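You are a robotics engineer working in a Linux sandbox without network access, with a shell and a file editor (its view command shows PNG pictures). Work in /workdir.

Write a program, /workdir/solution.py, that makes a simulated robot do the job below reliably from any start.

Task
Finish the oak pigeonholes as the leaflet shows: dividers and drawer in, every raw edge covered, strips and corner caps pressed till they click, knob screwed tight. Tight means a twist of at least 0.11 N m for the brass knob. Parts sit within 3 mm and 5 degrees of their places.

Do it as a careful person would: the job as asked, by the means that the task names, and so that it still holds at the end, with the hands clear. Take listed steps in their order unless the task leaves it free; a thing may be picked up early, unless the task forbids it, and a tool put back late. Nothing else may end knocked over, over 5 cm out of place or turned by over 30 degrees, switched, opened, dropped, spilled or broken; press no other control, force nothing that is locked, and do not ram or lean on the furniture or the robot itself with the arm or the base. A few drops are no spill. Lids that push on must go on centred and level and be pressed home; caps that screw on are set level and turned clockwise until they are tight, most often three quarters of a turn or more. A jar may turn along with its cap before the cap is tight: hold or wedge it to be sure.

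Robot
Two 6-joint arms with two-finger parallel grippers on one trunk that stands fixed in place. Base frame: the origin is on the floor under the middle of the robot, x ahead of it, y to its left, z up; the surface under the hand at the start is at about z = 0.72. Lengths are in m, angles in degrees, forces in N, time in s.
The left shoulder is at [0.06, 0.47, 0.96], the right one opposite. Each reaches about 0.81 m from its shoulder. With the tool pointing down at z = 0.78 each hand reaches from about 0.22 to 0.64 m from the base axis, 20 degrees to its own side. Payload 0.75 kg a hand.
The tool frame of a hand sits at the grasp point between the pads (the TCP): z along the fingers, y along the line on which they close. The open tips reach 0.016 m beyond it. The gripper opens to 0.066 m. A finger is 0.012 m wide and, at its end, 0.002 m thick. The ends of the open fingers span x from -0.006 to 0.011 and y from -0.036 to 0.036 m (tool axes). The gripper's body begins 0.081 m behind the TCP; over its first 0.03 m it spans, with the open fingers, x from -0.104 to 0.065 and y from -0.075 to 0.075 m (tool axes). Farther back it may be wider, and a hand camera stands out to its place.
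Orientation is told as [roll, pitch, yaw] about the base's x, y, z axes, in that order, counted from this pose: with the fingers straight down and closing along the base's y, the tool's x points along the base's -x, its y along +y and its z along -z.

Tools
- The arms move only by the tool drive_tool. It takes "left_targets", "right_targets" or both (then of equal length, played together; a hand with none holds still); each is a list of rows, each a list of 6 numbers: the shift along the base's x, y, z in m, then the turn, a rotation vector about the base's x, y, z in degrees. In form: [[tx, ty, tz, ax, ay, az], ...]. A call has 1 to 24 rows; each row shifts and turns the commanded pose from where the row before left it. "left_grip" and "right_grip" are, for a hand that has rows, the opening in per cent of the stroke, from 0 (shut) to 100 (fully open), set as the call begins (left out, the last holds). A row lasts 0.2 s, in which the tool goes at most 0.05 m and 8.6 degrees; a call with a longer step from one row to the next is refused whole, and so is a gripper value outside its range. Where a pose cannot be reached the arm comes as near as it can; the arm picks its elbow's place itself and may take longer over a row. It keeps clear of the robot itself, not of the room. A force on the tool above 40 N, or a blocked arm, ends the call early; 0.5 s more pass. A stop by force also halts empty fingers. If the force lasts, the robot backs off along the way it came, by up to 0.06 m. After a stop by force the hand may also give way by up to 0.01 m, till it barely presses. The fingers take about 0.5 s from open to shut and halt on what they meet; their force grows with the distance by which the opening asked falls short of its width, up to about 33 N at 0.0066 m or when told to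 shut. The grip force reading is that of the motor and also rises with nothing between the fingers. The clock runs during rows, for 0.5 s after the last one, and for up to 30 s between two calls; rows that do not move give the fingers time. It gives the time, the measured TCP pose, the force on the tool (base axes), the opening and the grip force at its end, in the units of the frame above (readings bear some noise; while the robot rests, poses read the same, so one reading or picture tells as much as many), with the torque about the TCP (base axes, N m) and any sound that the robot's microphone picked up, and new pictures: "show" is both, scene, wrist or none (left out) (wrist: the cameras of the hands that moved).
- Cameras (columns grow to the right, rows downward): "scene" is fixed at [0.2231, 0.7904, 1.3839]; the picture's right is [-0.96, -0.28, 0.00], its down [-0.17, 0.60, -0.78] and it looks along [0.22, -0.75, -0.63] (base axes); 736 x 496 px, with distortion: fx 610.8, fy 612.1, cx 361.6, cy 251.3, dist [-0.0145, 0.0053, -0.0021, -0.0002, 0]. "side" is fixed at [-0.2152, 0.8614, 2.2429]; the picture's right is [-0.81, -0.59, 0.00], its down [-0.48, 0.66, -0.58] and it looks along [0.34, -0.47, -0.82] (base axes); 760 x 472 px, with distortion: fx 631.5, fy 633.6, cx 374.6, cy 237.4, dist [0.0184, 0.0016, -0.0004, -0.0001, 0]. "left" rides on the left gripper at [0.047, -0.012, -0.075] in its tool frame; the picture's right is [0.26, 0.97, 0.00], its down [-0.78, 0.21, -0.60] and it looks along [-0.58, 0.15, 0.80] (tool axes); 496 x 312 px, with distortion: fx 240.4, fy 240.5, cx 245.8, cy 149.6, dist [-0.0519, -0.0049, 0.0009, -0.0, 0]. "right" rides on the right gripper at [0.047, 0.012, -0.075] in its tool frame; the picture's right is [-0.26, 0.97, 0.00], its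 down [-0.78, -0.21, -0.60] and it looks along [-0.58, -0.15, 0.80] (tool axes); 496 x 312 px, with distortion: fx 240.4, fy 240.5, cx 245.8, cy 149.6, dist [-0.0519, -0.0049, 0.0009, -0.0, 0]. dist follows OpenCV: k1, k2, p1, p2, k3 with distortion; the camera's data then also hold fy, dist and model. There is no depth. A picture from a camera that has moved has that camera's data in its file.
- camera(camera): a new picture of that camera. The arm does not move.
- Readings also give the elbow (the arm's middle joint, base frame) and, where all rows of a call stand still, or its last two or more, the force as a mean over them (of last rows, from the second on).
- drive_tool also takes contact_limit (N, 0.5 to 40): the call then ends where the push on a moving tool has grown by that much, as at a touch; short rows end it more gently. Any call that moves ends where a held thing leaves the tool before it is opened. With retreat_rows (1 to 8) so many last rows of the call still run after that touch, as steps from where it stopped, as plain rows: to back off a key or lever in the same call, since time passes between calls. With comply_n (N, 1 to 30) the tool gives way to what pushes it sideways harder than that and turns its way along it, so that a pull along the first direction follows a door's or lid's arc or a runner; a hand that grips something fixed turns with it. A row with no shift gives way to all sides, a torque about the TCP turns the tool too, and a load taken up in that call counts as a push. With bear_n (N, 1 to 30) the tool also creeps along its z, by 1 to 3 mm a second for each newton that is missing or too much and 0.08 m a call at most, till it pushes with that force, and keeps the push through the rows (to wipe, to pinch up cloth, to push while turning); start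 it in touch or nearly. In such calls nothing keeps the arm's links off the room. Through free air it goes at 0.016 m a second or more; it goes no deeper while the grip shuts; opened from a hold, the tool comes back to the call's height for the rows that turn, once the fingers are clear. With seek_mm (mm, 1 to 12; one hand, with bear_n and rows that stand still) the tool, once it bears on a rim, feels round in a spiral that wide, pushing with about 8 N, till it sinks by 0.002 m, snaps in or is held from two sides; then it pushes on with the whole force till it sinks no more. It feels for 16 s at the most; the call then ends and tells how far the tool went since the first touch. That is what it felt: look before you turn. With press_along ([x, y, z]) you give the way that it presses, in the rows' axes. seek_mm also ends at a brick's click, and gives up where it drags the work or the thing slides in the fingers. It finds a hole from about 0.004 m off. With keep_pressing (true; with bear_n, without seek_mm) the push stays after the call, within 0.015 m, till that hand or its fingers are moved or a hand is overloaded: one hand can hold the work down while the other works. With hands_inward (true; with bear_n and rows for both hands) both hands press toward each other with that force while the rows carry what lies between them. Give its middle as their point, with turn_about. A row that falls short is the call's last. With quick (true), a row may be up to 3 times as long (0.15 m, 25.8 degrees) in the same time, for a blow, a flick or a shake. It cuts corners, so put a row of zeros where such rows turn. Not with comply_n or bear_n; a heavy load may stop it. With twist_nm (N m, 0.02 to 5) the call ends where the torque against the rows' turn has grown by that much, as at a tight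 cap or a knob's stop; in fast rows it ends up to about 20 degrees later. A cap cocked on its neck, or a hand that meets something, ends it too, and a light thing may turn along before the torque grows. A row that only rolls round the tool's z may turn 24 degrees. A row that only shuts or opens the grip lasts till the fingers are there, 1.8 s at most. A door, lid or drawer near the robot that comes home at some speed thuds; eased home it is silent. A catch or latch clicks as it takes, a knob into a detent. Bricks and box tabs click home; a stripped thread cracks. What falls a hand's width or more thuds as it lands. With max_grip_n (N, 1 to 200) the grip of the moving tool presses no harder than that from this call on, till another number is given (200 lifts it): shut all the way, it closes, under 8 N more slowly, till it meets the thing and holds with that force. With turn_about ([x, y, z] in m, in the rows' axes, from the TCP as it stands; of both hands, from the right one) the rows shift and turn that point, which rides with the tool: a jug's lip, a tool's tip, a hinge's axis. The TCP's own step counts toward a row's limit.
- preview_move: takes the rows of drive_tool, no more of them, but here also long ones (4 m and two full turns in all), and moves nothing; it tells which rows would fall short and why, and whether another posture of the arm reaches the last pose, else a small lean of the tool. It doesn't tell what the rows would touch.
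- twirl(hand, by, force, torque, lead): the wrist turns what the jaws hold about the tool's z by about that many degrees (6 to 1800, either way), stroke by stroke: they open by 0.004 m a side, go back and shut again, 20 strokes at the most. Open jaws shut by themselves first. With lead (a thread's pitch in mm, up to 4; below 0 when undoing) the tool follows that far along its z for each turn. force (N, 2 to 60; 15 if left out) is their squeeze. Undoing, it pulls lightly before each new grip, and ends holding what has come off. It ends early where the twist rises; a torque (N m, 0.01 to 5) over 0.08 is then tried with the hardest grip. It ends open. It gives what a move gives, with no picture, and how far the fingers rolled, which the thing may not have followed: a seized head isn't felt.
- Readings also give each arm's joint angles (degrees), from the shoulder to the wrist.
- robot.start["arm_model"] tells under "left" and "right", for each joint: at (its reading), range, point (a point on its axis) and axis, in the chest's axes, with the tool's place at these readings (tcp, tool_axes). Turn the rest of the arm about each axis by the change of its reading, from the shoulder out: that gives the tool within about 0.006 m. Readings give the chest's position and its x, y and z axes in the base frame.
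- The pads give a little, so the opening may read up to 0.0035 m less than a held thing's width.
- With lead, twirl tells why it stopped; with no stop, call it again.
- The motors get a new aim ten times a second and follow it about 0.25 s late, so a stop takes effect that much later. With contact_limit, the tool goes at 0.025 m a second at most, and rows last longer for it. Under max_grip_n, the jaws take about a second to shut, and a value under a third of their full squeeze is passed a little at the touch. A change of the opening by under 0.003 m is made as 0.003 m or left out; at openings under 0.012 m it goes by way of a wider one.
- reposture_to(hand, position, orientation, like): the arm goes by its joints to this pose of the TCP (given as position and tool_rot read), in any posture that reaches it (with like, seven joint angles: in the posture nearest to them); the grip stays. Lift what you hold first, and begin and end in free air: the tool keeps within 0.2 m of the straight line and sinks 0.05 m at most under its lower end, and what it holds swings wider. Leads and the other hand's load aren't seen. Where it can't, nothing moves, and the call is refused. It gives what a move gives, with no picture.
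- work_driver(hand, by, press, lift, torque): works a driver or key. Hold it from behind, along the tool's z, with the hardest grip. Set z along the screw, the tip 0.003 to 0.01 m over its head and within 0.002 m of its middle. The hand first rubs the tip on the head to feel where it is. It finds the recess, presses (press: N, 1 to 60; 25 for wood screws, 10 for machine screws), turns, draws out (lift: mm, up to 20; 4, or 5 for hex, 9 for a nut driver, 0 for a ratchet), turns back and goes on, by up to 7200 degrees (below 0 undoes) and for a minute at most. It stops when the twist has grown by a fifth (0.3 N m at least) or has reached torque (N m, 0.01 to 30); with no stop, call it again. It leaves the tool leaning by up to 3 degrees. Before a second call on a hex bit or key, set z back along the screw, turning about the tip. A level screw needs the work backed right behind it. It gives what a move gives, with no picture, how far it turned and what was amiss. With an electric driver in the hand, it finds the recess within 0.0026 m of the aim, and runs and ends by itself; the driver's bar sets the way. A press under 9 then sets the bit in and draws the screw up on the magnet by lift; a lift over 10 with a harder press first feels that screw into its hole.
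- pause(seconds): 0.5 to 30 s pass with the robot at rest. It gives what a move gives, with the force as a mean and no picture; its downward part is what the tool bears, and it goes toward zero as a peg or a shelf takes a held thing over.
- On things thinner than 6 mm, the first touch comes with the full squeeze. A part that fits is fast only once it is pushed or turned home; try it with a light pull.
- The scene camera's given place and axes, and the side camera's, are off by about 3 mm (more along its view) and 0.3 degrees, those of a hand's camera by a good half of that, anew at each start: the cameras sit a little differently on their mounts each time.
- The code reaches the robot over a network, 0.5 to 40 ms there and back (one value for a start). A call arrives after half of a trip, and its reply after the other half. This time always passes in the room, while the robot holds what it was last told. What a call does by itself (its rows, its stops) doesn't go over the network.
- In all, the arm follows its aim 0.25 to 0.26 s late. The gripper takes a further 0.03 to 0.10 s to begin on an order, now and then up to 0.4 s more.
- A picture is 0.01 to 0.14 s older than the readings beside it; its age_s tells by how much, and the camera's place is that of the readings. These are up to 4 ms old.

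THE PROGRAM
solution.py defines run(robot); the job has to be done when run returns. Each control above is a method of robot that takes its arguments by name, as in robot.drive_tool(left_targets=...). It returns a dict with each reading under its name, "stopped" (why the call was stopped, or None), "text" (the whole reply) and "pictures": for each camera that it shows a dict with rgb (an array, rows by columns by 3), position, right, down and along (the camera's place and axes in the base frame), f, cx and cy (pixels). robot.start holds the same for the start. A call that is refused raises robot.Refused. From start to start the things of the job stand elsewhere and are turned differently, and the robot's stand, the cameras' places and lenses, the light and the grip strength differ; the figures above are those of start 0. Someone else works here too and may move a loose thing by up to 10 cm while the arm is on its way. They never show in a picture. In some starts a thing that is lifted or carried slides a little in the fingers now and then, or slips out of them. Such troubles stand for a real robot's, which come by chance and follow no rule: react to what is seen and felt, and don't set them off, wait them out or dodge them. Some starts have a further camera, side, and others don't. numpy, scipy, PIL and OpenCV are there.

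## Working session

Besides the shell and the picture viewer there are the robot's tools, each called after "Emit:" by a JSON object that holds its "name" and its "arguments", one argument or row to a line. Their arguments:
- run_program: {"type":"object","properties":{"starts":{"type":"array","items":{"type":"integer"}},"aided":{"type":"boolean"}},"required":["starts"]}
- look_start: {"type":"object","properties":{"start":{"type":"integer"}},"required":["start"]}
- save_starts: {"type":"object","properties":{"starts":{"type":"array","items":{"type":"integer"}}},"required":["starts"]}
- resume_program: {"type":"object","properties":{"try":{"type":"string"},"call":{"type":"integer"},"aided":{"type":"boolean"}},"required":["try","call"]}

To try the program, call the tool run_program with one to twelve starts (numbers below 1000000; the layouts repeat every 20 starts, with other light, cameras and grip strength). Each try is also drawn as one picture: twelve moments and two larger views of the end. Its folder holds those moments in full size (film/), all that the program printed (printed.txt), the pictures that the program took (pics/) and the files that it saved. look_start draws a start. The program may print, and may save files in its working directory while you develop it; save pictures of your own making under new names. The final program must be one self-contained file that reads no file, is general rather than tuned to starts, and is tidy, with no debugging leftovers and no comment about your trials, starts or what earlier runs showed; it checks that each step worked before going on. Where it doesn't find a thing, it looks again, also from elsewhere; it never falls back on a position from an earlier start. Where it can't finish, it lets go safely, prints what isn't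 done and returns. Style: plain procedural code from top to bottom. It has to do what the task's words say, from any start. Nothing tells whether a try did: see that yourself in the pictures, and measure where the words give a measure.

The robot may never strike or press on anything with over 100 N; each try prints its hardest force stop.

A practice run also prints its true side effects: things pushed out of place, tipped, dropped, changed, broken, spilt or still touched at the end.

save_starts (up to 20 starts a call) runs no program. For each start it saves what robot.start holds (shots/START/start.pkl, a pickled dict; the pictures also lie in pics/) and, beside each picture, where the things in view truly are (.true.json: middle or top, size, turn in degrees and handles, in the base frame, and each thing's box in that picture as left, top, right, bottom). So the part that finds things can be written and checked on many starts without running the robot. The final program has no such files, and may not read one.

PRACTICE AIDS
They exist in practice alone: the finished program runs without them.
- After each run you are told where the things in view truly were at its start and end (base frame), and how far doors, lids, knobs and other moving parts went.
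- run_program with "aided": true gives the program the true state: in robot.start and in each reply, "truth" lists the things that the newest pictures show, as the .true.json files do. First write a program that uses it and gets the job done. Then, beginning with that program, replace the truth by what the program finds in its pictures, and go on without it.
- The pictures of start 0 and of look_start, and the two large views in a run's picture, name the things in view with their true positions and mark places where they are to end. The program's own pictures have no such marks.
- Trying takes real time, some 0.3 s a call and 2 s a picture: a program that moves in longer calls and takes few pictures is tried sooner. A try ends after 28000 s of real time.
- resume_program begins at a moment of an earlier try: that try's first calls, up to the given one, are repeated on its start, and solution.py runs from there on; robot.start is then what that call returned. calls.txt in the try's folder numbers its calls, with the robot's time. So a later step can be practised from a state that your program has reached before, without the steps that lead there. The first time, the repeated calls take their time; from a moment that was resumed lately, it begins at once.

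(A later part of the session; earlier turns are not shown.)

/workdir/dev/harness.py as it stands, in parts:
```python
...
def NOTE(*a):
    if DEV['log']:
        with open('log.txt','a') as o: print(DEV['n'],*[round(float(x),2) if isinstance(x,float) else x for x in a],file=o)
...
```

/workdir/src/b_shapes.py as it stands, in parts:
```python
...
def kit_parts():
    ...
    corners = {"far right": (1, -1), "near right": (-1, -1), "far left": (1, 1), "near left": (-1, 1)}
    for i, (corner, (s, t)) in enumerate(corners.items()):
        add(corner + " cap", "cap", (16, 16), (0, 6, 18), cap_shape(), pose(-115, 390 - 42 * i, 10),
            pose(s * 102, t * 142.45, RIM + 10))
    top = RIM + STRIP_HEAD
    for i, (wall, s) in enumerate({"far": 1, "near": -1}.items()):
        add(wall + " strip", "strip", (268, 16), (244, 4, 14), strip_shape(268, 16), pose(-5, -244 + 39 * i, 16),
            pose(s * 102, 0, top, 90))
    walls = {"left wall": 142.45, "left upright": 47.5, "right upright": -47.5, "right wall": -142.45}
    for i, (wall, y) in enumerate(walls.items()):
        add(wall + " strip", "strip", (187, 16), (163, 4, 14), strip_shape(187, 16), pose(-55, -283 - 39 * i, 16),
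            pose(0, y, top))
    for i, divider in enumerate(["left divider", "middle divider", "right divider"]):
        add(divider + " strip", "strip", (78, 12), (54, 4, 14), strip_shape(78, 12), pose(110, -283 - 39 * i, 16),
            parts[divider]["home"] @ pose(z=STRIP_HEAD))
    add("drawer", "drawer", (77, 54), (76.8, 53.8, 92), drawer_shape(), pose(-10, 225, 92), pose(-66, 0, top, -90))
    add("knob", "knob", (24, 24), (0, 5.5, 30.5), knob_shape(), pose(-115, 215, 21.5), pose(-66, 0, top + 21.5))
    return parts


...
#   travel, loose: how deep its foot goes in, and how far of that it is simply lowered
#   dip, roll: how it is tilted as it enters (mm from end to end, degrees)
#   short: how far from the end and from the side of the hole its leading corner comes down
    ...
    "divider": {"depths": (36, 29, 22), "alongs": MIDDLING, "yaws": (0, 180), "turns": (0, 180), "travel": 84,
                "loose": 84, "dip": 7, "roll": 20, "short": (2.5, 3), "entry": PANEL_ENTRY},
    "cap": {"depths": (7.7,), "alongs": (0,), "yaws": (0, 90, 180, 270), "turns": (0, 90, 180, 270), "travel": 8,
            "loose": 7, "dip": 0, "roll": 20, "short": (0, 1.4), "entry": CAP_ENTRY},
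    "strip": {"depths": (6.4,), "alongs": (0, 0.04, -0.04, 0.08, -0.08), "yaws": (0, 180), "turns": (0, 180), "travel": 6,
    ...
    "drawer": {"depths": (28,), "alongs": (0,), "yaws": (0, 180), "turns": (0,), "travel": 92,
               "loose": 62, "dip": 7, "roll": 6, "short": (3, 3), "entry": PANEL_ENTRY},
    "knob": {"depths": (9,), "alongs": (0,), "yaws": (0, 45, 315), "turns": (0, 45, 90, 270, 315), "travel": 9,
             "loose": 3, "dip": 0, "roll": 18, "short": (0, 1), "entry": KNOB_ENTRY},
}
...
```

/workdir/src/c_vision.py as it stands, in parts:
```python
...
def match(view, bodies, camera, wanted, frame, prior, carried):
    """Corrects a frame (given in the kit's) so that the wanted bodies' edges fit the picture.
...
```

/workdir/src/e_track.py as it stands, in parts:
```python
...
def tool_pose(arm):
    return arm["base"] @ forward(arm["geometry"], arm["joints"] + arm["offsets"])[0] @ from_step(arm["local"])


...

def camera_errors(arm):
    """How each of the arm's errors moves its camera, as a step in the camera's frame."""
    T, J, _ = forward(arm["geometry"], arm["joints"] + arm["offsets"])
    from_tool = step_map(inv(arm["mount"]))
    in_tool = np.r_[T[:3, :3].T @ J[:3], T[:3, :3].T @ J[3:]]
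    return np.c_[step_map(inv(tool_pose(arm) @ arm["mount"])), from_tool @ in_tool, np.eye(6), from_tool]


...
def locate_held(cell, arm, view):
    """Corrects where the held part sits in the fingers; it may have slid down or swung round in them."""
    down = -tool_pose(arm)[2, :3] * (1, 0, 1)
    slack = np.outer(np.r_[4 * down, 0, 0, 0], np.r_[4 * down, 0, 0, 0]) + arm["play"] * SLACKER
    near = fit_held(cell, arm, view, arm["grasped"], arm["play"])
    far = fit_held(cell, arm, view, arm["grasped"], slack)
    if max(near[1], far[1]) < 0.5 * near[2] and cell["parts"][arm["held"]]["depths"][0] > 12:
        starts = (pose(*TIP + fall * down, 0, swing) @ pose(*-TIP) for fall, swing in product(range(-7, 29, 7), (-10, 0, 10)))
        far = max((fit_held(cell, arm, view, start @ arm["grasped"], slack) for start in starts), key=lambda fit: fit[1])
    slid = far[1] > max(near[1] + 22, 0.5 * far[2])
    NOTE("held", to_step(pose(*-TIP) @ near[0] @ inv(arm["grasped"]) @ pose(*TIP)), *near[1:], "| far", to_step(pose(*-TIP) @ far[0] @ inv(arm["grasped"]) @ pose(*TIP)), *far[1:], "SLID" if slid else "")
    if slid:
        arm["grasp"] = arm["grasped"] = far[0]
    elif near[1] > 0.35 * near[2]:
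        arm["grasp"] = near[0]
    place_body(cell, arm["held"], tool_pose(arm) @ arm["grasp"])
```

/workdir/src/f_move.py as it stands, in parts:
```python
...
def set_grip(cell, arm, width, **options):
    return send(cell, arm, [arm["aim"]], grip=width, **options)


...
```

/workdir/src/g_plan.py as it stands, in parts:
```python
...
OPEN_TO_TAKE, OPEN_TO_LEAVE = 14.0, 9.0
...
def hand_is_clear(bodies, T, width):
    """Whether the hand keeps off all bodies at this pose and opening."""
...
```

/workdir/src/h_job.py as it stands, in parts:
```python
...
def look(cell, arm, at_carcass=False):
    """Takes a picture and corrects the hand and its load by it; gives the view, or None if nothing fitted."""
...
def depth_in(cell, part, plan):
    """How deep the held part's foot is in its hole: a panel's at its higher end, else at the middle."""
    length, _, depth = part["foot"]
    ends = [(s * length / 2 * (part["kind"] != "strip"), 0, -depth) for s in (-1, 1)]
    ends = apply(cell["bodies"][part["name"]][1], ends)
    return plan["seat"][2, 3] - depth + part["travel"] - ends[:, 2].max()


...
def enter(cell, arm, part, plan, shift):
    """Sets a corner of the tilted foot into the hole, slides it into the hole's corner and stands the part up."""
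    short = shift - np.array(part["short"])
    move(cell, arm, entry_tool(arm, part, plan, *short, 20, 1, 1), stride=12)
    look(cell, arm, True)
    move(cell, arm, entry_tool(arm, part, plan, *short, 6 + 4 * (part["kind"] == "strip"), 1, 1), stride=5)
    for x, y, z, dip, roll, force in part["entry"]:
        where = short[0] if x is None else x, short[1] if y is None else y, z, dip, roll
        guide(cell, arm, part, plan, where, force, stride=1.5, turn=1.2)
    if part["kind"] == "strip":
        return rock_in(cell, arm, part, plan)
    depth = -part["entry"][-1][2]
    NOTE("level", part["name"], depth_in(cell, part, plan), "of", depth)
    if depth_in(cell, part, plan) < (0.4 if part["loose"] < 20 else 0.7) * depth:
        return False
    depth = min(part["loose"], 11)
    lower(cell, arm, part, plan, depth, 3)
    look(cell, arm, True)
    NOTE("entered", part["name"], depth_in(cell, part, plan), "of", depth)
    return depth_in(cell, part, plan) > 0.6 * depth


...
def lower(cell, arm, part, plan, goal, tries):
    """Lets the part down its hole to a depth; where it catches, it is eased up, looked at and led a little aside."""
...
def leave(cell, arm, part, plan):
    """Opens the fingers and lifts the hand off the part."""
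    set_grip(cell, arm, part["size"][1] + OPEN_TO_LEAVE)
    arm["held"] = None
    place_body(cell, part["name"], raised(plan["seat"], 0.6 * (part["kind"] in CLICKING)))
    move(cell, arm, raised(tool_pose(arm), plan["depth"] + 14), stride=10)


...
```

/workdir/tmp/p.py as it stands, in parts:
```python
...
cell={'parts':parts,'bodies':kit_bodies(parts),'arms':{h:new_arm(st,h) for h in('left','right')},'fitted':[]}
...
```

```bash
cd /workdir; cat src/f_move.py src/g_plan.py; cat tmp/p.py; cat tmp/g1.py; cat dev/lib0.py; cat dev/view.py; cat dev/lg.sh
```

```text
# ---------------------------------------------------------------- moving

JOINT_STRIDE = 13.0


def shifted(T, step):
    """The pose after a shift and a turn about its own origin, both in the parent's axes."""
    out = from_step(np.asarray(step, float))
    out[:3, :3] = out[:3, :3] @ T[:3, :3]
    out[:3, 3] += T[:3, 3]
    return out


def between(start, end, stride, turn):
    """Poses along the straight way, at most a stride (mm) and a turn (degrees) apart."""
    way = gap(end, start)
    count = max(1, int(np.ceil(max(np.linalg.norm(way[:3]) / stride, np.linalg.norm(way[3:]) / turn))))
    return [shifted(start, way * (i + 1) / count) for i in range(count)]


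def send(cell, arm, aims, **options):
    """Commands these poses (base frame) row by row; gives the reply."""
    rows, last = [], arm["aim"]
    for aim in aims:
        for T in between(last, aim, 49, 8.5):
            rows.append((gap(T, last) * (1e-3, 1e-3, 1e-3, 1, 1, 1)).tolist())
            last = T
    if "grip" in options:
        options[arm["hand"] + "_grip"] = float(np.clip(options.pop("grip") / 0.66, 0, 100))
    for first in range(0, len(rows), 24):
        reply = cell["robot"].drive_tool(**{arm["hand"] + "_targets": rows[first:first + 24]}, **options)
        take_readings(cell, reply)
        if reply["stopped"]:
            break
    arm["aim"] = last
    if reply["stopped"] or "out of reach" in reply["text"]:
        arm["slack"] = np.zeros(6)
        rest_aim(arm, 1.0)
    if reply["stopped"] and "left the tool" in reply["stopped"] and arm["held"]:
        raise Slipped(f"the {arm['held']} slipped out of the {arm['hand']} hand")
    if reply["stopped"] and "twist_nm" not in options:
        raise Trouble(f"the {arm['hand']} hand was stopped: {reply['stopped']}")
    return reply


def rest_aim(arm, trust):
    """Draws the remembered aim toward the one that explains where the free arm has come to rest."""
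    arm["aim"] = shifted(arm["aim"], trust * gap(aim_for(arm["geometry"], arm["joints"], arm["slack"]), arm["aim"]))


def joint_path(arm, targets, stride, turn, start=None):
    """Joint readings along straight lines through the targets, and the number of each one's target."""
    T = tool_pose(arm) if start is None else start
    path, legs = [joints_for(arm, T, arm["joints"])[0]], [0]
    low, high = arm["geometry"]["range"].T
    for leg, target in enumerate(targets):
        steps = between(T, target, stride, turn)
        for i, T in enumerate(steps):
            joints, miss = joints_for(arm, T, path[-1])
            straight = joints[2] < 22 or joints[4] < 11
            if miss > 0.1 or straight or np.any(joints < low + 2) or np.any(joints > high - 2):
                raise Trouble(f"the {arm['hand']} arm can't reach {np.round(target[:3, 3])}")
            count = int(np.abs(joints - path[-1]).max() / JOINT_STRIDE) + 2
            path.extend(np.linspace(path[-1], joints, count)[1:])
            legs.extend(np.linspace(legs[-1], leg + (i + 1) / len(steps), count)[1:])
    return path, legs


def follow(cell, arm, path, forces, point, **options):
    """Leads the joints along a path in spite of droop and friction, while a point of the tool pushes with forces."""
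    aims, last = [], path[0]
    for joints, force in zip(path[1:], forces[1:]):
        T, J, _ = forward(arm["geometry"], joints)
        force = force @ arm["base"][:3, :3]
        load = SOFTNESS * (np.degrees(force @ J[:3]) + np.cross(T[:3, :3] @ point, force) @ J[3:]) / 1000
        turning = np.abs(joints + load - last) > 0.06
        arm["slack"] = np.where(turning, np.sign(joints + load - last), arm["slack"])
        last = np.where(turning, joints + load, last)
        aims.append(aim_for(arm["geometry"], joints, arm["slack"], load))
    return send(cell, arm, aims + aims[-1:], **options)


def move(cell, arm, *targets, stride=35.0, turn=7.0, **options):
    """Takes the tool through free air by these true poses of the kit's frame."""
    path, _ = joint_path(arm, targets, stride, turn)
    reply = follow(cell, arm, path, np.zeros((len(path), 3)), TIP, **options)
    rest_aim(arm, 0.6)
    arm["target"], arm["force"] = None, np.zeros(3)
    NOTE("move", arm["hand"], gap(tool_pose(arm), targets[-1]))
    return reply


def bear(cell, arm, *steps, point=TIP, stride=2.5, turn=1.0, **options):
    """Works in touch with things: each step is a pose to go toward and a force (N) to push with there."""
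    targets, forces = zip(*steps)
    path, legs = joint_path(arm, targets, stride, turn, arm["target"])
    forces = np.array([arm["force"], *forces], float)
    forces = np.array([np.interp(legs, np.arange(len(forces)), column) for column in forces.T]).T
    arm["target"], arm["force"] = targets[-1], forces[-1]
    return follow(cell, arm, path, forces, point, **options)


def set_grip(cell, arm, width, **options):
    return send(cell, arm, [arm["aim"]], grip=width, **options)


def picture_from(cell, arm):
    reply = send(cell, arm, [arm["aim"]], show="wrist")
    return hand_view(arm, reply["pictures"][arm["hand"]])


def tool_at(point, yaw, lean=0.0):
    """The tool's pose with its fingertips at this point; a positive lean points them along the yaw's direction."""
    return pose(*point, yaw, -lean) @ DOWN @ pose(*-TIP)


# ---------------------------------------------------------------- planning how a part is carried

WRIST = np.array([0.0, 0.0, -200.0])
EASY_REACH, FULL_REACH = 555.0, 590.0
JOINT_MARGINS = (15, 7, 15, 15, 15, 15)
PALM = np.array([(x, s * y, z) for x, y, z in ((-20, 75, -81), (20, 75, -81), (-104, 25, -81), (62, 28, -68))
                 for s in (-1, 1)], float)
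STAND = pose(-152, 0, 84, 90)
OPEN_TO_TAKE, OPEN_TO_LEAVE = 14.0, 9.0


def raised(T, height):
    return pose(z=height) @ T


def to_shoulder(arm, T):
    """The way from the wrist to the shoulder when the tool has this pose."""
    return apply(arm["base"], arm["geometry"]["points"][1]) - apply(T, WRIST)


def reaches(arm, T):
    joints, miss = joints_for(arm, T, np.array([40.0, 20.0, 80.0, 0.0, 70.0, 40.0]))
    joints[5] = (joints[5] + 180) % 360 - 180
    low, high = arm["geometry"]["range"].T
    return miss < 0.1 and joints[4] > 15 and np.all(np.minimum(joints - low, high - joints) > JOINT_MARGINS)


def hand_is_clear(bodies, T, width):
    """Whether the hand keeps off all bodies at this pose and opening."""
    hulls = [(hull + (0, min(width, 66) / 2, 0)) * (1, side, 1) for hull in FINGER_HULLS for side in (-1, 1)] + [PALM]
    points = np.concatenate([np.linspace(a, b, 20) for hull in hulls for i, a in enumerate(hull) for b in hull[:i]])
    margin = np.clip(0.5 + 0.15 * (TIP[2] - points[:, 2]), 0.5, 4.0)
    for shape, place in bodies.values():
        local = apply(inv(place) @ T, points)
        for lo, hi in shape["solids"]:
            if np.any(np.linalg.norm(local - np.clip(local, lo, hi), axis=1) < margin):
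                return False
    return True


def entry_pose(part, plan, x, y, z, dip=0.0, roll=0.0, skew=0.0):
    """The part's pose with the leading corner of its foot this far from the corner of the hole's mouth.

    x and y count toward that corner; dip and roll are shares of the part's full tilt; skew is a turn in degrees.
    """
    (sx, sy), (length, width, depth) = plan["lead"], part["foot"]
    corner = pose(yaw=plan["yaw"]) @ pose(sx * length / 2, sy * width / 2, -depth)
    pitch = dip * np.degrees(part["dip"] / part["size"][0])
    tilt = pose(sx * x, sy * y, z, 0, sx * pitch, -sy * roll * part["roll"])
    return raised(plan["seat"], part["travel"]) @ pose(yaw=skew) @ corner @ tilt @ inv(corner)


def plan_fits(cell, part, start, plan):
    """Whether the arm reaches all poses of a plan and the hand keeps clear in them."""
    arm, to_tool, width = cell["arms"][plan["hand"]], inv(plan["grasp"]), part["size"][1]
    others = {name: body for name, body in cell["bodies"].items() if name != part["name"]}
    take, tilted = start @ to_tool, entry_pose(part, plan, 0, 0, part["entry"][0][2], 1, 1) @ to_tool
    leave = entry_pose(part, plan, 0, 0, -part["loose"]) @ to_tool
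    poses = [take, raised(take, 50), leave, raised(leave, part["loose"] + 10), raised(tilted, 25)]
    return (all(np.linalg.norm(to_shoulder(arm, T)) < FULL_REACH and reaches(arm, T) for T in poses)
            and hand_is_clear({**others, "part": (part["shape"], start)}, take, width + OPEN_TO_TAKE)
            and hand_is_clear(others, leave, width + OPEN_TO_LEAVE)
            and (part["kind"] not in CLICKING or hand_is_clear(others, raised(tilted, 1.5), width)))


def best_grip(cell, part, start, goal):
    """The easiest way for one hand to take a part from one pose to another, or None."""
    length, plans = part["size"][0], []
    bulk = length * part["size"][1] * part["foot"][2]
    alongs = np.multiply(part["alongs"], length)
    for depth, yaw, lean, along in product(part["depths"], part["yaws"], range(0, 45, 5), alongs):
        to_tool = pose(yaw=yaw) @ tool_at((along, 0, 6 * np.sin(np.radians(lean)) - depth), 0, lean)
        effort = (lean / 30) ** 2 + (along / length / 0.18) ** 2 + (bulk * along / 1.5e6) ** 2
        effort += (part["depths"][0] - depth) / 12
        for (hand, arm), turn in product(cell["arms"].items(), part["turns"]):
            seat = goal @ pose(yaw=turn)
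            tools = start @ to_tool, raised(seat, part["travel"]) @ to_tool
            ways = [to_shoulder(arm, T) for T in tools]
            if max(map(np.linalg.norm, ways)) < FULL_REACH:
                strain = sum((max(np.linalg.norm(way) - EASY_REACH, 0) / 20) ** 2 for way in ways)
                twist = sum(np.arctan2(way @ T[:3, 1], way @ T[:3, 0]) ** 2 for way, T in zip(ways, tools)) / 5
                lead = np.where(ways[1] @ (seat @ pose(yaw=yaw))[:3, :2] > 0, 1, -1)
                lead[0] *= -1 if part["kind"] == "strip" else 1
                plans.append({"cost": effort + strain + twist, "hand": hand, "grasp": inv(to_tool), "depth": depth,
                              "yaw": yaw, "seat": seat, "lead": lead, "place": goal, "final": goal is part["home"]})
                plans[-1]["dev"] = (hand, depth, yaw, lean, round(along), turn, [round(np.linalg.norm(w)) for w in ways])  # DEV
    plans.sort(key=lambda plan: plan["cost"])
    return next((plan for plan in plans if plan_fits(cell, part, start, plan)), None)


def resting_places(cell, part):
    """Where one hand can leave a part for the other: free-standing, or loose in a like part's empty place."""
    if part["kind"] == "divider":
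        return [STAND]
    return [other["home"] for name, other in cell["parts"].items()
            if name not in cell["fitted"] and other is not part and other["size"] == part["size"]]


def plan_carry(cell, part):
    """The next leg of a part's way home."""
    start = cell["bodies"][part["name"]][1]
    plans = [best_grip(cell, part, start, part["home"])]
    if not plans[0] or plans[0]["cost"] > 3.5:
        for place in resting_places(cell, part):
            first, second = best_grip(cell, part, start, place), best_grip(cell, part, place, part["home"])
            if first and second:
                plans.append({**first, "cost": first["cost"] + second["cost"] + 3})
    plans = [plan for plan in plans if plan]
    if not plans:
        raise Trouble(f"no hand can take the {part['name']} to its place")
    return min(plans, key=lambda plan: plan["cost"])
import sys; sys.path.insert(0,'/workdir/dev')
from lib0 import *
st=pickle.load(open('shots/3/start.pkl','rb'))
parts=kit_parts()
cell={'parts':parts,'bodies':kit_bodies(parts),'arms':{h:new_arm(st,h) for h in('left','right')},'fitted':[]}
for a in cell['arms'].values(): a['base']=inv(KIT0)
def go(arm,T,trav=True):
    way=way_to(cell,arm,T) if trav else [T]
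    if way is None: print('   NO WAY',to_step(T)); arm['joints']=joints_for(arm,T,np.array([40.,20,80,0,70,40]))[0]; return '!'
    p,_=joint_path(arm,way,35,7); arm['joints']=p[-1]; return f'{len(way)}/{len(p)}/{min(q[4] for q in p):.0f}'
for n,p in parts.items():
    for k in range(3):
        t=time.time(); plan=plan_carry(cell,p); arm=cell['arms'][plan['hand']]; o=[]
        for h,a in cell['arms'].items():
            if a is not arm: o.append(go(a,PARKED[h]))
        T=cell['bodies'][n][1]@inv(plan['grasp']); o.append(go(arm,raised(T,max(plan['depth']+35,115-apply(T,TIP)[2])))); go(arm,T,0)
        arm['held']=n; arm['grasp']=plan['grasp']
        o.append(go(arm,travel_pose(cell,arm,entry_tool(arm,p,plan,0,0,20,1,1)))); go(arm,plan['seat']@inv(plan['grasp']),0); arm['held']=None
        if plan['final'] and p['kind'] in('cap','strip','drawer'): o.append(go(arm,raised(pressing_pose(arm,plan['seat'][:3,3]),22)))
        print(f'{n:22s}',round(plan['cost'],2),plan['dev'],to_step(plan['seat'])[:2],o)
        place_body(cell,n,plan['seat'])
        if plan['final']: cell['fitted'].append(n); break
import sys; sys.path.insert(0,'/workdir/dev')
from lib0 import *
def load(run,n,gone,look,Rp={},S={}):
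    if run not in Rp: Rp[run]=replies(run); S[run]=states(run)
    c=fatten(S[run][n]); h,p=list(Rp[run][n][2]['pictures'].items())[0]; a=c['arms'][h]
    v=hand_view(a,p); cam=tool_pose(a)@a['mount']; B={k:b for k,b in c['bodies'].items() if k not in gone and b[1][2,3]>-100}
    for k in range(1):
        st,_,f,sh=match(v,B,cam,list(B),cam,spread(1.5,1.5,1.5,.4,.4,.4),'camera')
        if f>.4*sh: cam=cam@from_step(st)
    return add_clues(v,cam,B,look),B,c
if __name__=='__main__':
    ims=[]
    for run,n,gone,look in [('033',471,[],'veneer'),('033',528,[],'veneer'),('033',548,[],'veneer'),('033',542,[],'veneer'),('034_start46',401,['left wall strip'],'veneer'),('034_start45',654,['left divider strip'],'veneer'),('034_start49',726,['knob'],'brass'),('034_start42',738,['knob'],'brass')]:
        t=time.time(); v,B,c=load(run,n,gone,look); print(time.time()-t)
        ims+=[v['rgb'].astype(np.uint8)[...,::-1],cv2.applyColorMap(np.clip((v['odds']+1)*127.5,0,255).astype(np.uint8),cv2.COLORMAP_TURBO)]
    grid(ims,4)
import glob
_cnt={'rec':None,'play':None}
def COUNT(length):
    if _cnt['play'] is not None: return next(_cnt['play'])
    c=int(length/1.5)+1
    if _cnt['rec'] is not None: _cnt['rec'].append(c)
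    return c
for _f in sorted(glob.glob('/workdir/src/*.py')): exec(compile(open(_f).read(),_f,'exec'))
np.set_printoptions(precision=2,suppress=True,linewidth=170)
KIT0=pose(453,-15,738)
def overlay(view,bodies,camera,k=1.5,wanted=None,label=None,spacing=3,mask=False):
    e=outline(view,bodies,camera,wanted or list(bodies),spacing)
    rgb=view['rgb'].astype(np.uint8)[...,::-1].copy()
    if mask: rgb[view['robot']>0,0]=120
    im=cv2.resize(rgb,None,fx=k,fy=k,interpolation=cv2.INTER_CUBIC)
    if len(e['id']):
        off,sc,hid=edge_candidates(view,e,4,2)
        ok=((np.abs(off)<1)&(sc>.3)).any(1)
        for p,o,h in zip(e['pixel'],ok,hid):
            q=np.round((p+.5)*k-.5).astype(int)
            if not h: im[q[1]:q[1]+(2 if k>1.2 else 1),q[0]:q[0]+(2 if k>1.2 else 1)]=(0,255,0) if o else (255,0,255)
    if label: cv2.putText(im,label,(5,20),0,.6,(0,0,255),2)
    return im
def grid(ims,cols,name='/workdir/tmp/m.png'):
    ims=list(ims); H=max(i.shape[0] for i in ims); W=max(i.shape[1] for i in ims)
    ims=[np.pad(i,((0,H-i.shape[0]),(0,W-i.shape[1]),(0,0))) for i in ims]
    while len(ims)%cols: ims.append(ims[0]*0)
    cv2.imwrite(name,np.vstack([np.hstack(ims[j:j+cols]) for j in range(0,len(ims),cols)]))
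exec(open('/workdir/dev/harness.py').read())
def rundir(run): return sorted(glob.glob(f'/workdir/runs/{run}*'))[0]
def replies(run): return {n:(name,k,r) for n,name,k,r in stream(rundir(run)+'/replies.pkl')}
def states(run): return {n:s for n,t,s in stream(rundir(run)+'/states.pkl')}
import sys; sys.path.insert(0,'/workdir/dev')
from lib0 import *
run=sys.argv[1]; k=float(sys.argv[2]); cols=int(sys.argv[3]); Rp=replies(run); S=states(run); ims=[]
args=sys.argv[4:]
crop=None
if args and args[0].startswith('crop='): crop=[int(x) for x in args.pop(0)[5:].split(',')]
ids=[]
for a in args:
    raw=a.endswith('r'); a=a.rstrip('r')
    if '-' in a:
        lo,hi=map(int,a.split('-')); ids+=[(n,raw) for n in sorted(Rp) if lo<=n<=hi and Rp[n][2]['pictures']]
    else: ids.append((int(a),raw))
for n,raw in ids:
    for h,p in Rp[n][2]['pictures'].items():
        if raw or n not in S or h not in('left','right'):
            im=cv2.resize(p['rgb'][...,::-1],None,fx=k,fy=k,interpolation=cv2.INTER_CUBIC)
        else:
            c=fatten(S[n]); a=c['arms'][h]
            im=overlay(hand_view(a,p),c['bodies'],tool_pose(a)@a['mount'],k)
        if crop: im=im[int(crop[1]*k):int(crop[3]*k),int(crop[0]*k):int(crop[2]*k)].copy()
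        cv2.putText(im,f'{n}{h[0]}',(5,20),0,.6,(0,0,255),2); ims.append(im)
grid(ims,cols)
#!/bin/bash
# lg.sh RUN from to [grep -E pattern]
awk -v a=$2 -v b=$3 '$1+0>=a && $1+0<=b' /workdir/runs/$1*/log.txt | grep -E "${4:-.}" | tr -s ' ' | sed 's/\[ /[/g; s/ \]/]/g' | cut -c1-${W:-170}
```

```bash
cd /workdir; cp -r src old/src_ctx9; python3 tmp/p.py; ls runs | tail -30; tail -60 runs/033*/solution.py 2>/dev/null | head -80; ls runs/033*
```

```text
left upright           0.63 ('left', 36, 0, 20, 0, 0, [385, 557]) [ 0.  47.5] ['3/9/71', '3/11/35', '3/17/23']
right upright          3.42 ('left', 36, 0, 5, 0, 180, [452, 543]) [-152.    0.] ['3/4/71', '3/14/57', '3/21/47']
right upright          0.33 ('right', 36, 180, 10, 0, 180, [487, 558]) [  0.  -47.5] ['3/18/61', '3/16/59', '3/20/49']
middle divider         0.74 ('left', 36, 0, 20, 0, 180, [470, 563]) [-32.   0.] ['3/14/62', '3/9/46', '3/21/35']
right divider          3.44 ('left', 36, 0, 5, 0, 180, [542, 543]) [-152.    0.] ['3/4/71', '3/18/55', '3/21/59']
right divider          0.32 ('right', 36, 180, 10, 0, 180, [487, 551]) [ 32.   -94.95] ['3/18/61', '3/16/59', '3/12/46']
left divider           3.37 ('left', 22, 0, 5, -5, 180, [418, 582]) [32.   94.95] ['3/18/61', '3/7/55', '3/21/45']
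far right cap          4.75 ('left', 7.7, 0, 0, 0, 270, [297, 462]) [-102.    142.45] ['3/4/71', '3/17/51', '3/21/28']
far right cap          1.63 ('right', 7.7, 180, 35, 0, 180, [561, 491]) [ 102.   -142.45] ['3/17/60', '3/17/44', '3/18/19', '3/10/38']
near right cap         3.25 ('left', 7.7, 270, 40, 0, 0, [282, 573]) [-102.   -142.45] ['3/12/61', '3/17/47', '3/22/20', '3/9/26']
far left cap           0.77 ('left', 7.7, 0, 15, 0, 0, [288, 567]) [102.   142.45] ['3/4/71', '3/16/24', '3/15/16', '3/9/55']
near left cap          0.19 ('left', 7.7, 0, 0, 0, 270, [358, 462]) [-102.    142.45] ['3/4/71', '3/11/54', '3/21/35', '3/10/51']
far strip              4.62 ('right', 6.4, 0, 40, -21, 0, [315, 579]) [102.   0.] ['3/11/51', '3/11/27', '4/33/20', '3/13/31']
near strip             0.13 ('right', 6.4, 0, 0, 0, 0, [464, 551]) [-102.    0.] ['3/4/71', '3/12/31', '3/20/50', '3/9/62']
left wall strip        6.06 ('right', 6.4, 0, 35, -7, 0, [273, 571]) [ 0.  47.5] ['3/4/71', '3/12/25', '3/20/21']
left wall strip        0.6 ('left', 6.4, 0, 15, 0, 0, [560, 491]) [  0.   142.45] ['3/16/57', '3/12/65', '3/9/42', '3/10/53']
left upright strip     2.43 ('right', 6.4, 0, 35, -7, 0, [250, 571]) [ 0.  47.5] ['3/10/59', '3/10/20', '3/21/18', '3/12/43']
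right upright strip    0.27 ('right', 6.4, 0, 10, 0, 0, [318, 550]) [  0.  -47.5] ['3/4/71', '3/15/39', '3/15/22', '3/11/66']
right wall strip       0.09 ('right', 6.4, 0, 0, 0, 0, [346, 513]) [   0.   -142.45] ['3/4/71', '3/14/53', '3/14/35', '3/10/56']
left divider strip     4.05 ('right', 6.4, 0, 10, -3, 0, [497, 559]) [-32.   0.] ['3/4/71', '3/9/56', '3/20/46']
left divider strip     0.71 ('left', 6.4, 180, 20, 0, 0, [555, 538]) [32.   94.95] ['3/17/65', '3/17/59', '3/8/47', '3/11/59']
middle divider strip   0.32 ('right', 6.4, 0, 10, -3, 0, [484, 559]) [-32.   0.] ['3/11/59', '3/9/57', '3/20/43', '3/10/60']
right divider strip    0.19 ('right', 6.4, 0, 5, 0, 0, [497, 555]) [ 32.   -94.95] ['3/4/71', '3/15/59', '3/20/50', '3/12/65']
drawer                 0.56 ('left', 28, 0, 15, 0, 0, [424, 563]) [-66.   0.] ['3/11/64', '3/8/50', '3/19/40', '3/9/59']
knob                   0.26 ('left', 9, 315, 15, 0, 0, [335, 544]) [-66.   0.] ['3/4/71', '3/10/37', '3/14/18']
021_start31
021_start32
021_start33
022_start31
023_start31
024_start31
025_start31
026_start29
027_start29
028_start31
029_start34
029_start35
029_start36
029_start37
029_start38
029_start39
029_start40
029_start41
030_start34
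031_start34
032_start35
033_start31
034_start42
034_start43
034_start44
034_start45
034_start46
034_start47
034_start48
034_start49
        return call
def slim(cell):
    return copy.deepcopy({k:v for k,v in cell.items() if k not in('robot','reply','bodies','parts')})|{'poses':{n:b[1].copy() for n,b in cell['bodies'].items()}}
def SNAP(cell,tag=''):
    if DEV['log']:
        with open('states.pkl','ab') as o: pickle.dump((DEV['n'],tag,slim(cell)),o)
def CHECK(cell,tag):
    SNAP(cell,'CHECK '+tag); NOTE('== CHECK',tag,'clock',cell['reply']['clock'],'real',round(time.time()-DEV['t0']),'cpu',round(time.process_time()))
def stream(path):
    with open(path,'rb') as f:
        while True:
            try: yield pickle.load(f)
            except (EOFError,pickle.UnpicklingError): return
def fatten(s):
    parts=kit_parts(); B=kit_bodies(parts); cell=copy.deepcopy(s); poses=cell.pop('poses')
    cell['parts']=parts; cell['bodies']={n:(B[n][0],poses[n]) for n in poses}
    return cell
def RESUME(robot,run,call):
    import glob
    d=sorted(glob.glob(f'/workdir/runs/{run}*'))[0]
    s=[s for n,t,s in stream(d+'/states.pkl') if n==call][-1]
    cell=fatten(s); cell['robot']=Proxy(robot); cell['reply']=robot.start; DEV['n']=call
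    return cell
def FRESH(robot):
    parts = kit_parts()
    cell = {"robot": Proxy(robot), "reply": robot.start, "heard": "", "parts": parts, "bodies": kit_bodies(parts),
            "fitted": [], "loose": {"drawer"}, "arms": {hand: new_arm(robot.start, hand) for hand in PARKED}}
    for hand, arm in cell["arms"].items():
        calibrate_mount(arm, robot.start["pictures"][hand])
    find_start(cell); CHECK(cell,'start')
    return cell
def START(): return int(os.getcwd().split('start')[-1])
def JOB(cell,only=None,knob=True):
    try:
        for name,part in cell['parts'].items():
            if name not in cell['fitted'] and (only is None or name in only):
                fit_part(cell,part); CHECK(cell,name)
        if knob: tighten_knob(cell); CHECK(cell,'tight')
    except Exception:
        NOTE('FAILED',traceback.format_exc()); print(traceback.format_exc()[-300:]); CHECK(cell,'failed')


def run(robot):
    cell=RESUME(robot,'021_start31',432)
    for name,h,toward in (('left upright strip',110,0),('right wall strip',120,60),('left divider strip',110,0),('right divider strip',60,0),('middle divider strip',125,70),('right upright strip',125,250)):
        part=cell['parts'][name]
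        try:
            plan=plan_carry(cell,part); arm=call_up(cell,plan['hand'])
            def still(*a): look(cell,arm); return True
            globals()['still_there']=still
            if not take(cell,arm,part,plan): NOTE('no take',name); continue
            T=raised(tool_pose(arm),h-20); move(cell,arm,T,pose(0,toward,0)@T)
            arm['held']=None; x,y,_=tool_pose(arm)[:3,3]
            set_grip(cell,arm,66); place_body(cell,name,pose(0,0,-500))
            NOTE('DROPPED',name,x,y)
            for dx,dy,yaw,H in ((-50,0,0,150),(-110,0,0,135),(-40,50,-50,135),(-40,-50,50,135)):
                spot=tool_at((max(x+dx,-170),y+dy,H+60*(y>-200)),yaw)
                if way_to(cell,arm,spot): travel(cell,arm,spot); look(cell,arm)
        except Trouble as e: NOTE('TROUBLE',name,e)
    travel(cell,arm,PARKED['right']); cell['robot'].camera(camera='scene')
calls.txt
film
film.png
log.txt
pics
printed.txt
replies.pkl
solution.py
states.pkl
```

```bash
cd /workdir; cat runs/034*/log.txt runs/029*/log.txt runs/021*/log.txt | grep -E "^[0-9]+ grip " | python3 -c "
import sys,re,collections
import numpy as np
d=collections.defaultdict(list)
for l in sys.stdin:
    m=re.match(r'\d+ grip (.*?) ([\d.]+) \[',l); n=m.group(1)
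    k='cap' if 'cap' in n else 'short strip' if 'divider strip' in n else 'strip' if 'strip' in n else 'upright' if 'upright' in n else 'div' if 'divider' in n else n
    d[k].append(float(m.group(2)))
for k,v in d.items(): print(k,len(v),np.percentile(v,[0,2,50,98,100]))
"; grep -hE "level knob|entered knob" runs/034*/log.txt runs/029*/log.txt runs/021*/log.txt | awk '{printf "%s:%s ", $2,$4}'; W=170 dev/lg.sh 034_start42 700 740 "guide|level|entered|held|grip"
```

```text
upright 72 [15.2 15.2 15.4 15.5 15.6]
div 87 [10.8 10.8 10.9 11.1 11.1]
cap 101 [14.3 14.3 14.4 14.7 14.7]
strip 134 [ 0.   0.  14.8 15.  15.2]
short strip 57 [10.7 10.7 10.9 11.  11. ]
drawer 19 [ 0.     0.    52.2   53.464 53.5  ]
knob 12 [23.  23.  23.2 23.4 23.4]
level:1.12 entered:1.58 level:-4.08 level:-4.17 level:-4.29 level:-4.14 level:-3.64 level:-3.16 level:-1.28 level:2.15 entered:2.38 level:3.39 entered:2.7 level:2.36 entered:1.97 level:2.71 entered:3.13 level:3.18 entered:3.35 level:2.1 entered:2.46 level:2.36 entered:2.08 level:2.43 entered:2.95 level:2.78 entered:3.02 level:2.09 entered:2.43 level:1.01 entered:0.84 level:2.11 entered:2.86 700 held [0.51 -0.1 0.12 0.16 0.27 -0.01] 7 32 | far [1.5 0.25 4.22 -0.02 -0.4 0.02] 16 28 
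702 guide [1. -2.2 -1.2 1. 1.] [3.1 5.16 3.53 -13.33 13.1 -0.19] [-3.9, 4.5, 8.0]
703 guide [1. 0.8 -2.2 0. 1.] [4.56 4.76 3.4 -13.38 12.77 -0.4] [-2.4, 1.8, 8.0]
704 guide [0. 0.2 -2.5 0. 0.] [-1.85 -3.52 4.14 -0.65 0.06 -0.62] [-3.9, 6.4, 4.7]
704 level knob -4.14 of 2.5
705 guide [0. 0. 15.] [-3.62 -0.43 14.7 0.42 0.67 -0.53] [0.4, -0.4, -3.6]
707 held [0.43 -0.03 0.09 0.05 0.27 -0.] 3 30 | far [0.23 -0.08 1.33 0.14 0.7 -0.03] 5 31 
709 guide [-2.5 -2.5 -1.2 1. 1.] [5.65 1.85 2.9 -13.11 12.76 -0.38] [-2.4, 1.0, 6.9]
710 guide [-2.5 0.8 -2.2 0. 1.] [6.4 1.78 2.8 -13.4 12.89 -0.36] [-1.4, -2.5, 8.2]
711 guide [0. 0.2 -2.5 0. 0.] [-0.03 -4. 3.63 -0.98 -0.17 -0.15] [-3.7, 4.7, 3.0]
711 level knob -3.64 of 2.5
712 guide [0. 0. 15.] [-2.29 -0.33 14.38 0.09 0.3 -0.24] [0.2, -1.1, -3.7]
714 held [0.42 -0.04 0.1 0.07 0.31 -0.01] 4 32 | far [1.48 0.2 5.21 0.02 -2.05 -0.] 17 29 
716 guide [0. -1. -1.2 1. 1.] [7.42 4.11 3.44 -13.42 12.41 -0.1] [0.3, -0.5, 6.1]
717 guide [0. 0.8 -2.2 0. 1.] [8.49 3.95 3.12 -13.76 12.35 -0.3] [1.5, -3.3, 8.8]
718 guide [0. 0.2 -2.5 0. 0.] [1.41 -2.51 3.16 -0.91 -0.23 -0.5] [-4.1, 5.3, 5.3]
718 level knob -3.16 of 2.5
719 guide [0. 0. 15.] [0.06 -0.21 14.28 0.15 0.23 -0.39] [0.5, -2.4, -2.7]
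721 held [0.26 -0.07 0.06 0.17 0.11 -0.01] 4 31 | far [1.42 0.04 5.12 0.04 0.19 -0.] 7 32 
723 guide [-1. 0.5 -1.2 1. 1.] [7.82 4.56 1.31 -13.4 12.45 -0.34] [1.0, -0.3, 5.8]
724 guide [-1. 0.8 -2.2 0. 1.] [8.52 4.63 0.79 -13.55 12.29 -0.28] [0.8, -2.7, 6.0]
725 guide [0. 0.2 -2.5 0. 0.] [1.29 -1.37 1.28 -0.83 -0.17 -0.23] [-2.9, 4.7, 3.7]
725 level knob -1.28 of 2.5
726 guide [0. 0. 15.] [-0.53 0.38 14.68 0.02 0.23 -0.14] [1.4, -1.7, -4.4]
728 held [-0.18 0.01 -0.04 -0.09 -0.1 0.01] 2 30 | far [-0.14 -0.03 -0.4 0.03 -0.24 -0.] 3 28 
730 guide [-3. -1. -1.2 1. 1.] [7.98 2.7 -1.41 -13.1 12.78 0.07] [2.5, -2.7, 5.0]
731 guide [-3. 0.8 -2.2 0. 1.] [9.31 3.09 -2.34 -13.16 12.44 -0.04] [0.0, -2.3, 5.7]
732 guide [0. 0.2 -2.5 0. 0.] [1.97 0.44 -2.15 -0.13 -0.03 0.08] [-4.1, 8.1, 1.5]
732 level knob 2.15 of 2.5
733 held [0.01 -0.02 -0. 0.02 0.03 -0.] 3 29 | far [0.02 0. -0.08 0. 0.07 -0.] 2 27 
733 entered knob 2.38 of 3
```

```bash
cd /workdir; grep -E "entered knob 0.84" runs/0{21,29,34}*/log.txt; f=$(grep -lE "entered knob 0.84" runs/0{21,29,34}*/log.txt); n=$(grep -E "entered knob 0.84" $f | cut -d' ' -f1); r=$(basename $(dirname $f)); W=170 dev/lg.sh $r $((n-10)) $((n+14)) "guide|level|entered|held|grip|knob"; W=170 dev/lg.sh 034_start42 676 699 "guide|level|entered|held|grip"
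```

```text
runs/021_start33/log.txt:731 entered knob 0.84 of 3
721 held [-0.02 -0.02 0.06 0.14 -0.17 -0.02] 22 33 | far [0.33 -0.1 -1.94 0.28 0.7 -0.09] 31 34 SLID
723 held [0.08 -0.05 -0.08 0.06 -0.18 -0.02] 26 31 | far [0.21 -0.09 -0.42 0.03 -0.6 -0.03] 29 31 
725 guide [0. -1. -1.2 1. 1.] [6.77 6.34 -2.12 -12.78 12.54 0.13] [2.1, -0.5, 8.2]
726 guide [0. 0.8 -2.2 0. 1.] [6.76 6.58 -2.06 -12.79 12.65 -0.18] [-4.1, 1.5, 4.7]
727 guide [0. 0.2 -2.5 0. 0.] [-1.53 -1.03 -1.01 -0.51 -0.02 -0.03] [-3.4, 4.9, 2.4]
727 level knob 1.01 of 2.5
728 guide [-0.08 1. -3.5] [-1.02 -0.6 -1.22 -0.43 0.05 -0.12] [-3.1, 2.2, 4.7]
729 guide [-0.92 0.7 -3.5] [-0.08 -1.4 -1.05 -0.01 0.19 -0.12] [-2.6, 3.0, 0.6]
730 guide [0.77 1.51 -3.5] [-0.22 -0.18 -1.7 -0.37 -0.02 -0.1] [4.7, -7.5, 1.5]
731 held [-0.12 -0. -0.15 -0.24 -0.05 0.03] 20 30 | far [0.05 -0.02 -0.69 -0.16 -0.28 0.04] 24 32 
731 entered knob 0.84 of 3
732 guide [0. 0. 15.] [0.1 1.19 12.39 0.19 0.29 0.19] [-0.2, -0.6, -4.5]
734 held [0.71 0.09 0.22 0.17 -0.11 -0.] 10 37 | far [-0.76 -0.13 -1.64 0.07 -2.17 -0.06] 8 32 
736 guide [-1.2 -1.6 -1.2 1. 1.] [5.48 1.49 14.47 -14.13 12.35 -0.4] [-6.0, 7.5, 20.1]
737 guide [-1.2 0.8 -2.2 0. 1.] [5.58 1.17 14.39 -14.16 12.16 -0.62] [-11.4, 10.7, 20.0]
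738 guide [0. 0.2 -2.5 0. 0.] [2.12 -1.69 -2.11 -0.95 -0.1 0.53] [-3.3, 5.1, 3.9]
738 level knob 2.11 of 2.5
739 held [0.07 -0.02 0.05 0.1 -0.15 -0.02] 16 31 | far [1.03 0.08 -0.95 -0.16 -3.69 0.07] 20 31 
739 entered knob 2.86 of 3
741 == CHECK knob clock 1243.8 real 2708 cpu 115
676 held [0.74 -0.13 0.09 -0.03 0.17 -0.01] 25 31 | far [0.74 -0.12 0.18 -0.06 0.23 -0.] 26 32 
676 entered knob 1.58 of 3
677 guide [0. 0. 15.] [-1.86 0.02 11.54 0.25 0.46 -0.24] [-0.2, 0.1, -4.0]
679 held [0.32 -0.24 0.12 0.09 0.04 -0.01] 9 32 | far [1.17 0.36 2.73 0.01 -1.36 -0.01] 23 30 
681 guide [-1.2 -1.6 -1.2 1. 1.] [8.01 4.42 3.81 -13.33 12.58 0.04] [-0.2, 2.1, 9.9]
682 guide [-1.2 0.8 -2.2 0. 1.] [8.53 4.29 3.9 -13.48 12.42 0.11] [-5.2, 4.1, 7.2]
683 guide [0. 0.2 -2.5 0. 0.] [1.14 -3.76 4.07 -0.86 -0.34 -0.08] [1.7, -2.0, 6.7]
683 level knob -4.08 of 2.5
684 guide [0. 0. 15.] [-0.82 -0.09 14.41 0.05 0.14 -0.1] [-0.4, -0.2, -3.9]
686 held [0.47 -0.17 0.12 0.15 0.24 -0.01] 7 32 | far [1.5 0.31 2.8 -0.23 -1.48 0.05] 25 31 
688 guide [0.8 -0.2 -1.2 1. 1.] [7.3 5.96 3.69 -13.47 12.56 -0.02] [-0.7, 2.7, 9.2]
689 guide [0.8 0.8 -2.2 0. 1.] [7.51 5.85 3.68 -13.59 12.45 -0.25] [0.8, -0.9, 9.9]
690 guide [0. 0.2 -2.5 0. 0.] [-0.1 -1.93 4.17 -0.81 -0.17 -0.1] [-3.4, 6.7, 6.1]
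690 level knob -4.17 of 2.5
691 guide [0. 0. 15.] [-1.73 -0.56 13.6 0.11 0.31 -0.12] [0.4, -1.3, -3.2]
693 held [0.52 -0.13 0.12 0.25 0.29 -0.01] 6 33 | far [1.5 0.24 3.09 -0.12 -1.63 0.02] 25 30 
695 guide [-1.5 -0.2 -1.2 1. 1.] [7.99 5.45 3.8 -13.12 12.79 -0.07] [-2.3, 2.8, 8.5]
696 guide [-1.5 0.8 -2.2 0. 1.] [9.82 4.37 3.86 -13.54 12.5 -0.18] [-1.0, 0.2, 9.0]
697 guide [0. 0.2 -2.5 0. 0.] [1.49 -2.45 4.28 -0.81 -0.17 0.06] [-2.0, 5.2, 4.1]
697 level knob -4.29 of 2.5
698 guide [0. 0. 15.] [-1.95 0.45 13.76 0.39 0.44 0.17] [0.3, -0.4, -3.7]
```

```bash
cd /workdir; python3 - <<'E'
import re
p='src/b_shapes.py'; s=open(p).read()
s=s.replace('''walls = {"left wall": 142.45, "left upright": 47.5, "right upright": -47.5, "right wall": -142.45}''','''walls = {"right wall": -142.45, "left wall": 142.45, "left upright": 47.5, "right upright": -47.5}''')
s=s.replace('''enumerate(["left divider", "middle divider", "right divider"])''','''enumerate(["right divider", "left divider", "middle divider"])''')
s=s.replace('''#   dip, roll: how''','''#   entered: from what depths on it counts as having found its hole, and as being in it
#   dip, roll: how''')
s=s.replace('''"loose": 84, "dip": 7,''','''"loose": 84, "entered": (3.5, 6.6), "dip": 7,''')
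s=s.replace('''"loose": 7, "dip": 0,''','''"loose": 7, "entered": (2, 4.2), "dip": 0,''')
s=s.replace('''"loose": 62, "dip": 7,''','''"loose": 62, "entered": (3.5, 6.6), "dip": 7,''')
s=s.replace('''"loose": 3, "dip": 0,''','''"loose": 3, "entered": (-0.3, 0.3), "dip": 0,''')
open(p,'w').write(s)
p='src/h_job.py'; s=open(p).read()
s=s.replace('''    depth = -part["entry"][-1][2]
    NOTE("level", part["name"], depth_in(cell, part, plan), "of", depth)
    if depth_in(cell, part, plan) < (0.4 if part["loose"] < 20 else 0.7) * depth:
        return False
    depth = min(part["loose"], 11)
    lower(cell, arm, part, plan, depth, 3)
    look(cell, arm, True)
    NOTE("entered", part["name"], depth_in(cell, part, plan), "of", depth)
    return depth_in(cell, part, plan) > 0.6 * depth
''','''    NOTE("level", part["name"], depth_in(cell, part, plan))
    if depth_in(cell, part, plan) < part["entered"][0]:
        return False
    lower(cell, arm, part, plan, min(part["loose"], 11), 3)
    look(cell, arm, True)
    NOTE("entered", part["name"], depth_in(cell, part, plan))
    return depth_in(cell, part, plan) > part["entered"][1]
''')
s=s.replace('''    set_grip(cell, arm, part["size"][1] + OPEN_TO_LEAVE)
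    arm["held"] = None
    place_body''','''    widths = part["size"][1] + np.array([26, 18, OPEN_TO_LEAVE])
    others = without(cell["bodies"], part["name"])
    set_grip(cell, arm, next((width for width in widths if hand_is_clear(others, tool_pose(arm), width)), widths[-1]))
    arm["held"] = None
    place_body''')
open(p,'w').write(s)
p='src/e_track.py'; s=open(p).read()
s=s.replace('''def camera_errors(arm):''','''def without(bodies, name):
    return {other: body for other, body in bodies.items() if other != name}


def camera_errors(arm):''')
s=s.replace('''slid = far[1] > max(near[1] + 22, 0.5 * far[2])''','''slid = far[1] > max(near[1] + min(22, 0.3 * far[2]), 0.5 * far[2])''')
open(p,'w').write(s)
p='src/g_plan.py'; s=open(p).read()
s=s.replace('''    others = {name: body for name, body in cell["bodies"].items() if name != part["name"]}
''','''    others = without(cell["bodies"], part["name"])
''')
open(p,'w').write(s)
E
python3 tmp/p.py | tail -14; cat runs/034*/log.txt runs/029*/log.txt | grep -E " held " | python3 -c "
import sys,re
for l in sys.stdin:
    m=re.match(r'(\d+) held \[(.*?)\] (\d+) (\d+) \| far \[(.*?)\] (\d+) (\d+)',l)
    n,ns,f,fs=int(m[3]),int(m[4]),int(m[6]),int(m[7])
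    if f>max(n+min(22,.3*fs),.5*fs) and not f>n+22: print(re.sub(' +',' ',l.strip()))
"
```

```text
far strip              4.62 ('right', 6.4, 0, 40, -21, 0, [315, 579]) [102.   0.] ['3/11/51', '3/11/27', '4/33/20', '3/13/31']
near strip             0.13 ('right', 6.4, 0, 0, 0, 0, [464, 551]) [-102.    0.] ['3/4/71', '3/12/31', '3/20/50', '3/9/62']
right wall strip       0.13 ('right', 6.4, 0, 0, 0, 0, [382, 513]) [   0.   -142.45] ['3/4/71', '3/12/56', '3/11/39', '3/10/56']
left wall strip        6.02 ('right', 6.4, 0, 35, -7, 0, [250, 571]) [ 0.  47.5] ['3/4/71', '3/12/20', '3/21/18']
left wall strip        0.6 ('left', 6.4, 0, 15, 0, 0, [560, 491]) [  0.   142.45] ['3/16/57', '3/12/65', '3/9/42', '3/10/53']
left upright strip     5.8 ('right', 6.4, 0, 10, 0, 0, [318, 550]) [  0.  -47.5] ['3/10/59', '3/6/42', '3/15/22']
left upright strip     2.53 ('right', 6.4, 0, 40, -7, 0, [480, 563]) [ 0.  47.5] ['3/4/71', '3/9/49', '3/7/39', '3/12/43']
right upright strip    0.26 ('right', 6.4, 0, 10, 0, 0, [309, 550]) [  0.  -47.5] ['3/4/71', '3/16/38', '3/16/20', '3/11/66']
right divider strip    0.21 ('right', 6.4, 0, 5, 0, 0, [517, 555]) [ 32.   -94.95] ['3/4/71', '3/11/66', '3/20/54', '3/12/65']
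left divider strip     4.04 ('right', 6.4, 0, 10, -3, 0, [484, 559]) [-32.   0.] ['3/4/71', '3/10/57', '3/20/43']
left divider strip     0.71 ('left', 6.4, 180, 20, 0, 0, [555, 538]) [32.   94.95] ['3/17/65', '3/17/59', '3/8/47', '3/11/59']
middle divider strip   0.32 ('right', 6.4, 0, 10, -3, 0, [475, 559]) [-32.   0.] ['3/11/59', '3/10/56', '3/20/42', '3/10/60']
drawer                 0.56 ('left', 28, 0, 15, 0, 0, [424, 563]) [-66.   0.] ['3/13/60', '3/8/50', '3/19/40', '3/9/59']
knob                   0.26 ('left', 9, 315, 15, 0, 0, [335, 544]) [-66.   0.] ['3/4/71', '3/10/37', '3/14/18']
258 held [ 0.22 -0.06 0.08 -0.05 -0.03 0.01] 5 15 | far [ 0.32 -0.08 0.87 -0.04 4.64 -0. ] 14 15
260 held [ 0.19 -0. 0.05 -0.07 -0.01 0.08] 7 16 | far [ 0.35 -0. 0.66 -0.04 4.31 0.1 ] 14 15
679 held [ 0.32 -0.24 0.12 0.09 0.04 -0.01] 9 32 | far [ 1.17 0.36 2.73 0.01 -1.36 -0.01] 23 30
686 held [ 0.47 -0.17 0.12 0.15 0.24 -0.01] 7 32 | far [ 1.5 0.31 2.8 -0.23 -1.48 0.05] 25 31
693 held [ 0.52 -0.13 0.12 0.25 0.29 -0.01] 6 33 | far [ 1.5 0.24 3.09 -0.12 -1.63 0.02] 25 30
700 held [ 0.51 -0.1 0.12 0.16 0.27 -0.01] 7 32 | far [ 1.5 0.25 4.22 -0.02 -0.4 0.02] 16 28
714 held [ 0.42 -0.04 0.1 0.07 0.31 -0.01] 4 32 | far [ 1.48 0.2 5.21 0.02 -2.05 -0. ] 17 29
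572 held [-0.56 0.14 -0.01 0.36 -0.01 0.25] 26 29 | far [-1.07 -0.13 1.13 0.49 -0.8 -0.09] 40 41
504 held [-0.28 0.05 -0.14 0.51 -0.19 0.29] 30 43 | far [ 0.72 -0.56 1.23 0.23 -1.76 -0.46] 47 52
586 held [-0.24 -0.04 -0.06 0.57 -0.08 0.26] 18 30 | far [-0.4 -0.27 0.86 0.48 -1.19 -0.07] 33 40Traceback (most recent call last):
  File "<string>", line 5, in <module>
    n,ns,f,fs=int(m[3]),int(m[4]),int(m[6]),int(m[7])
                  ~^^^
TypeError: 'NoneType' object is not subscriptable
```

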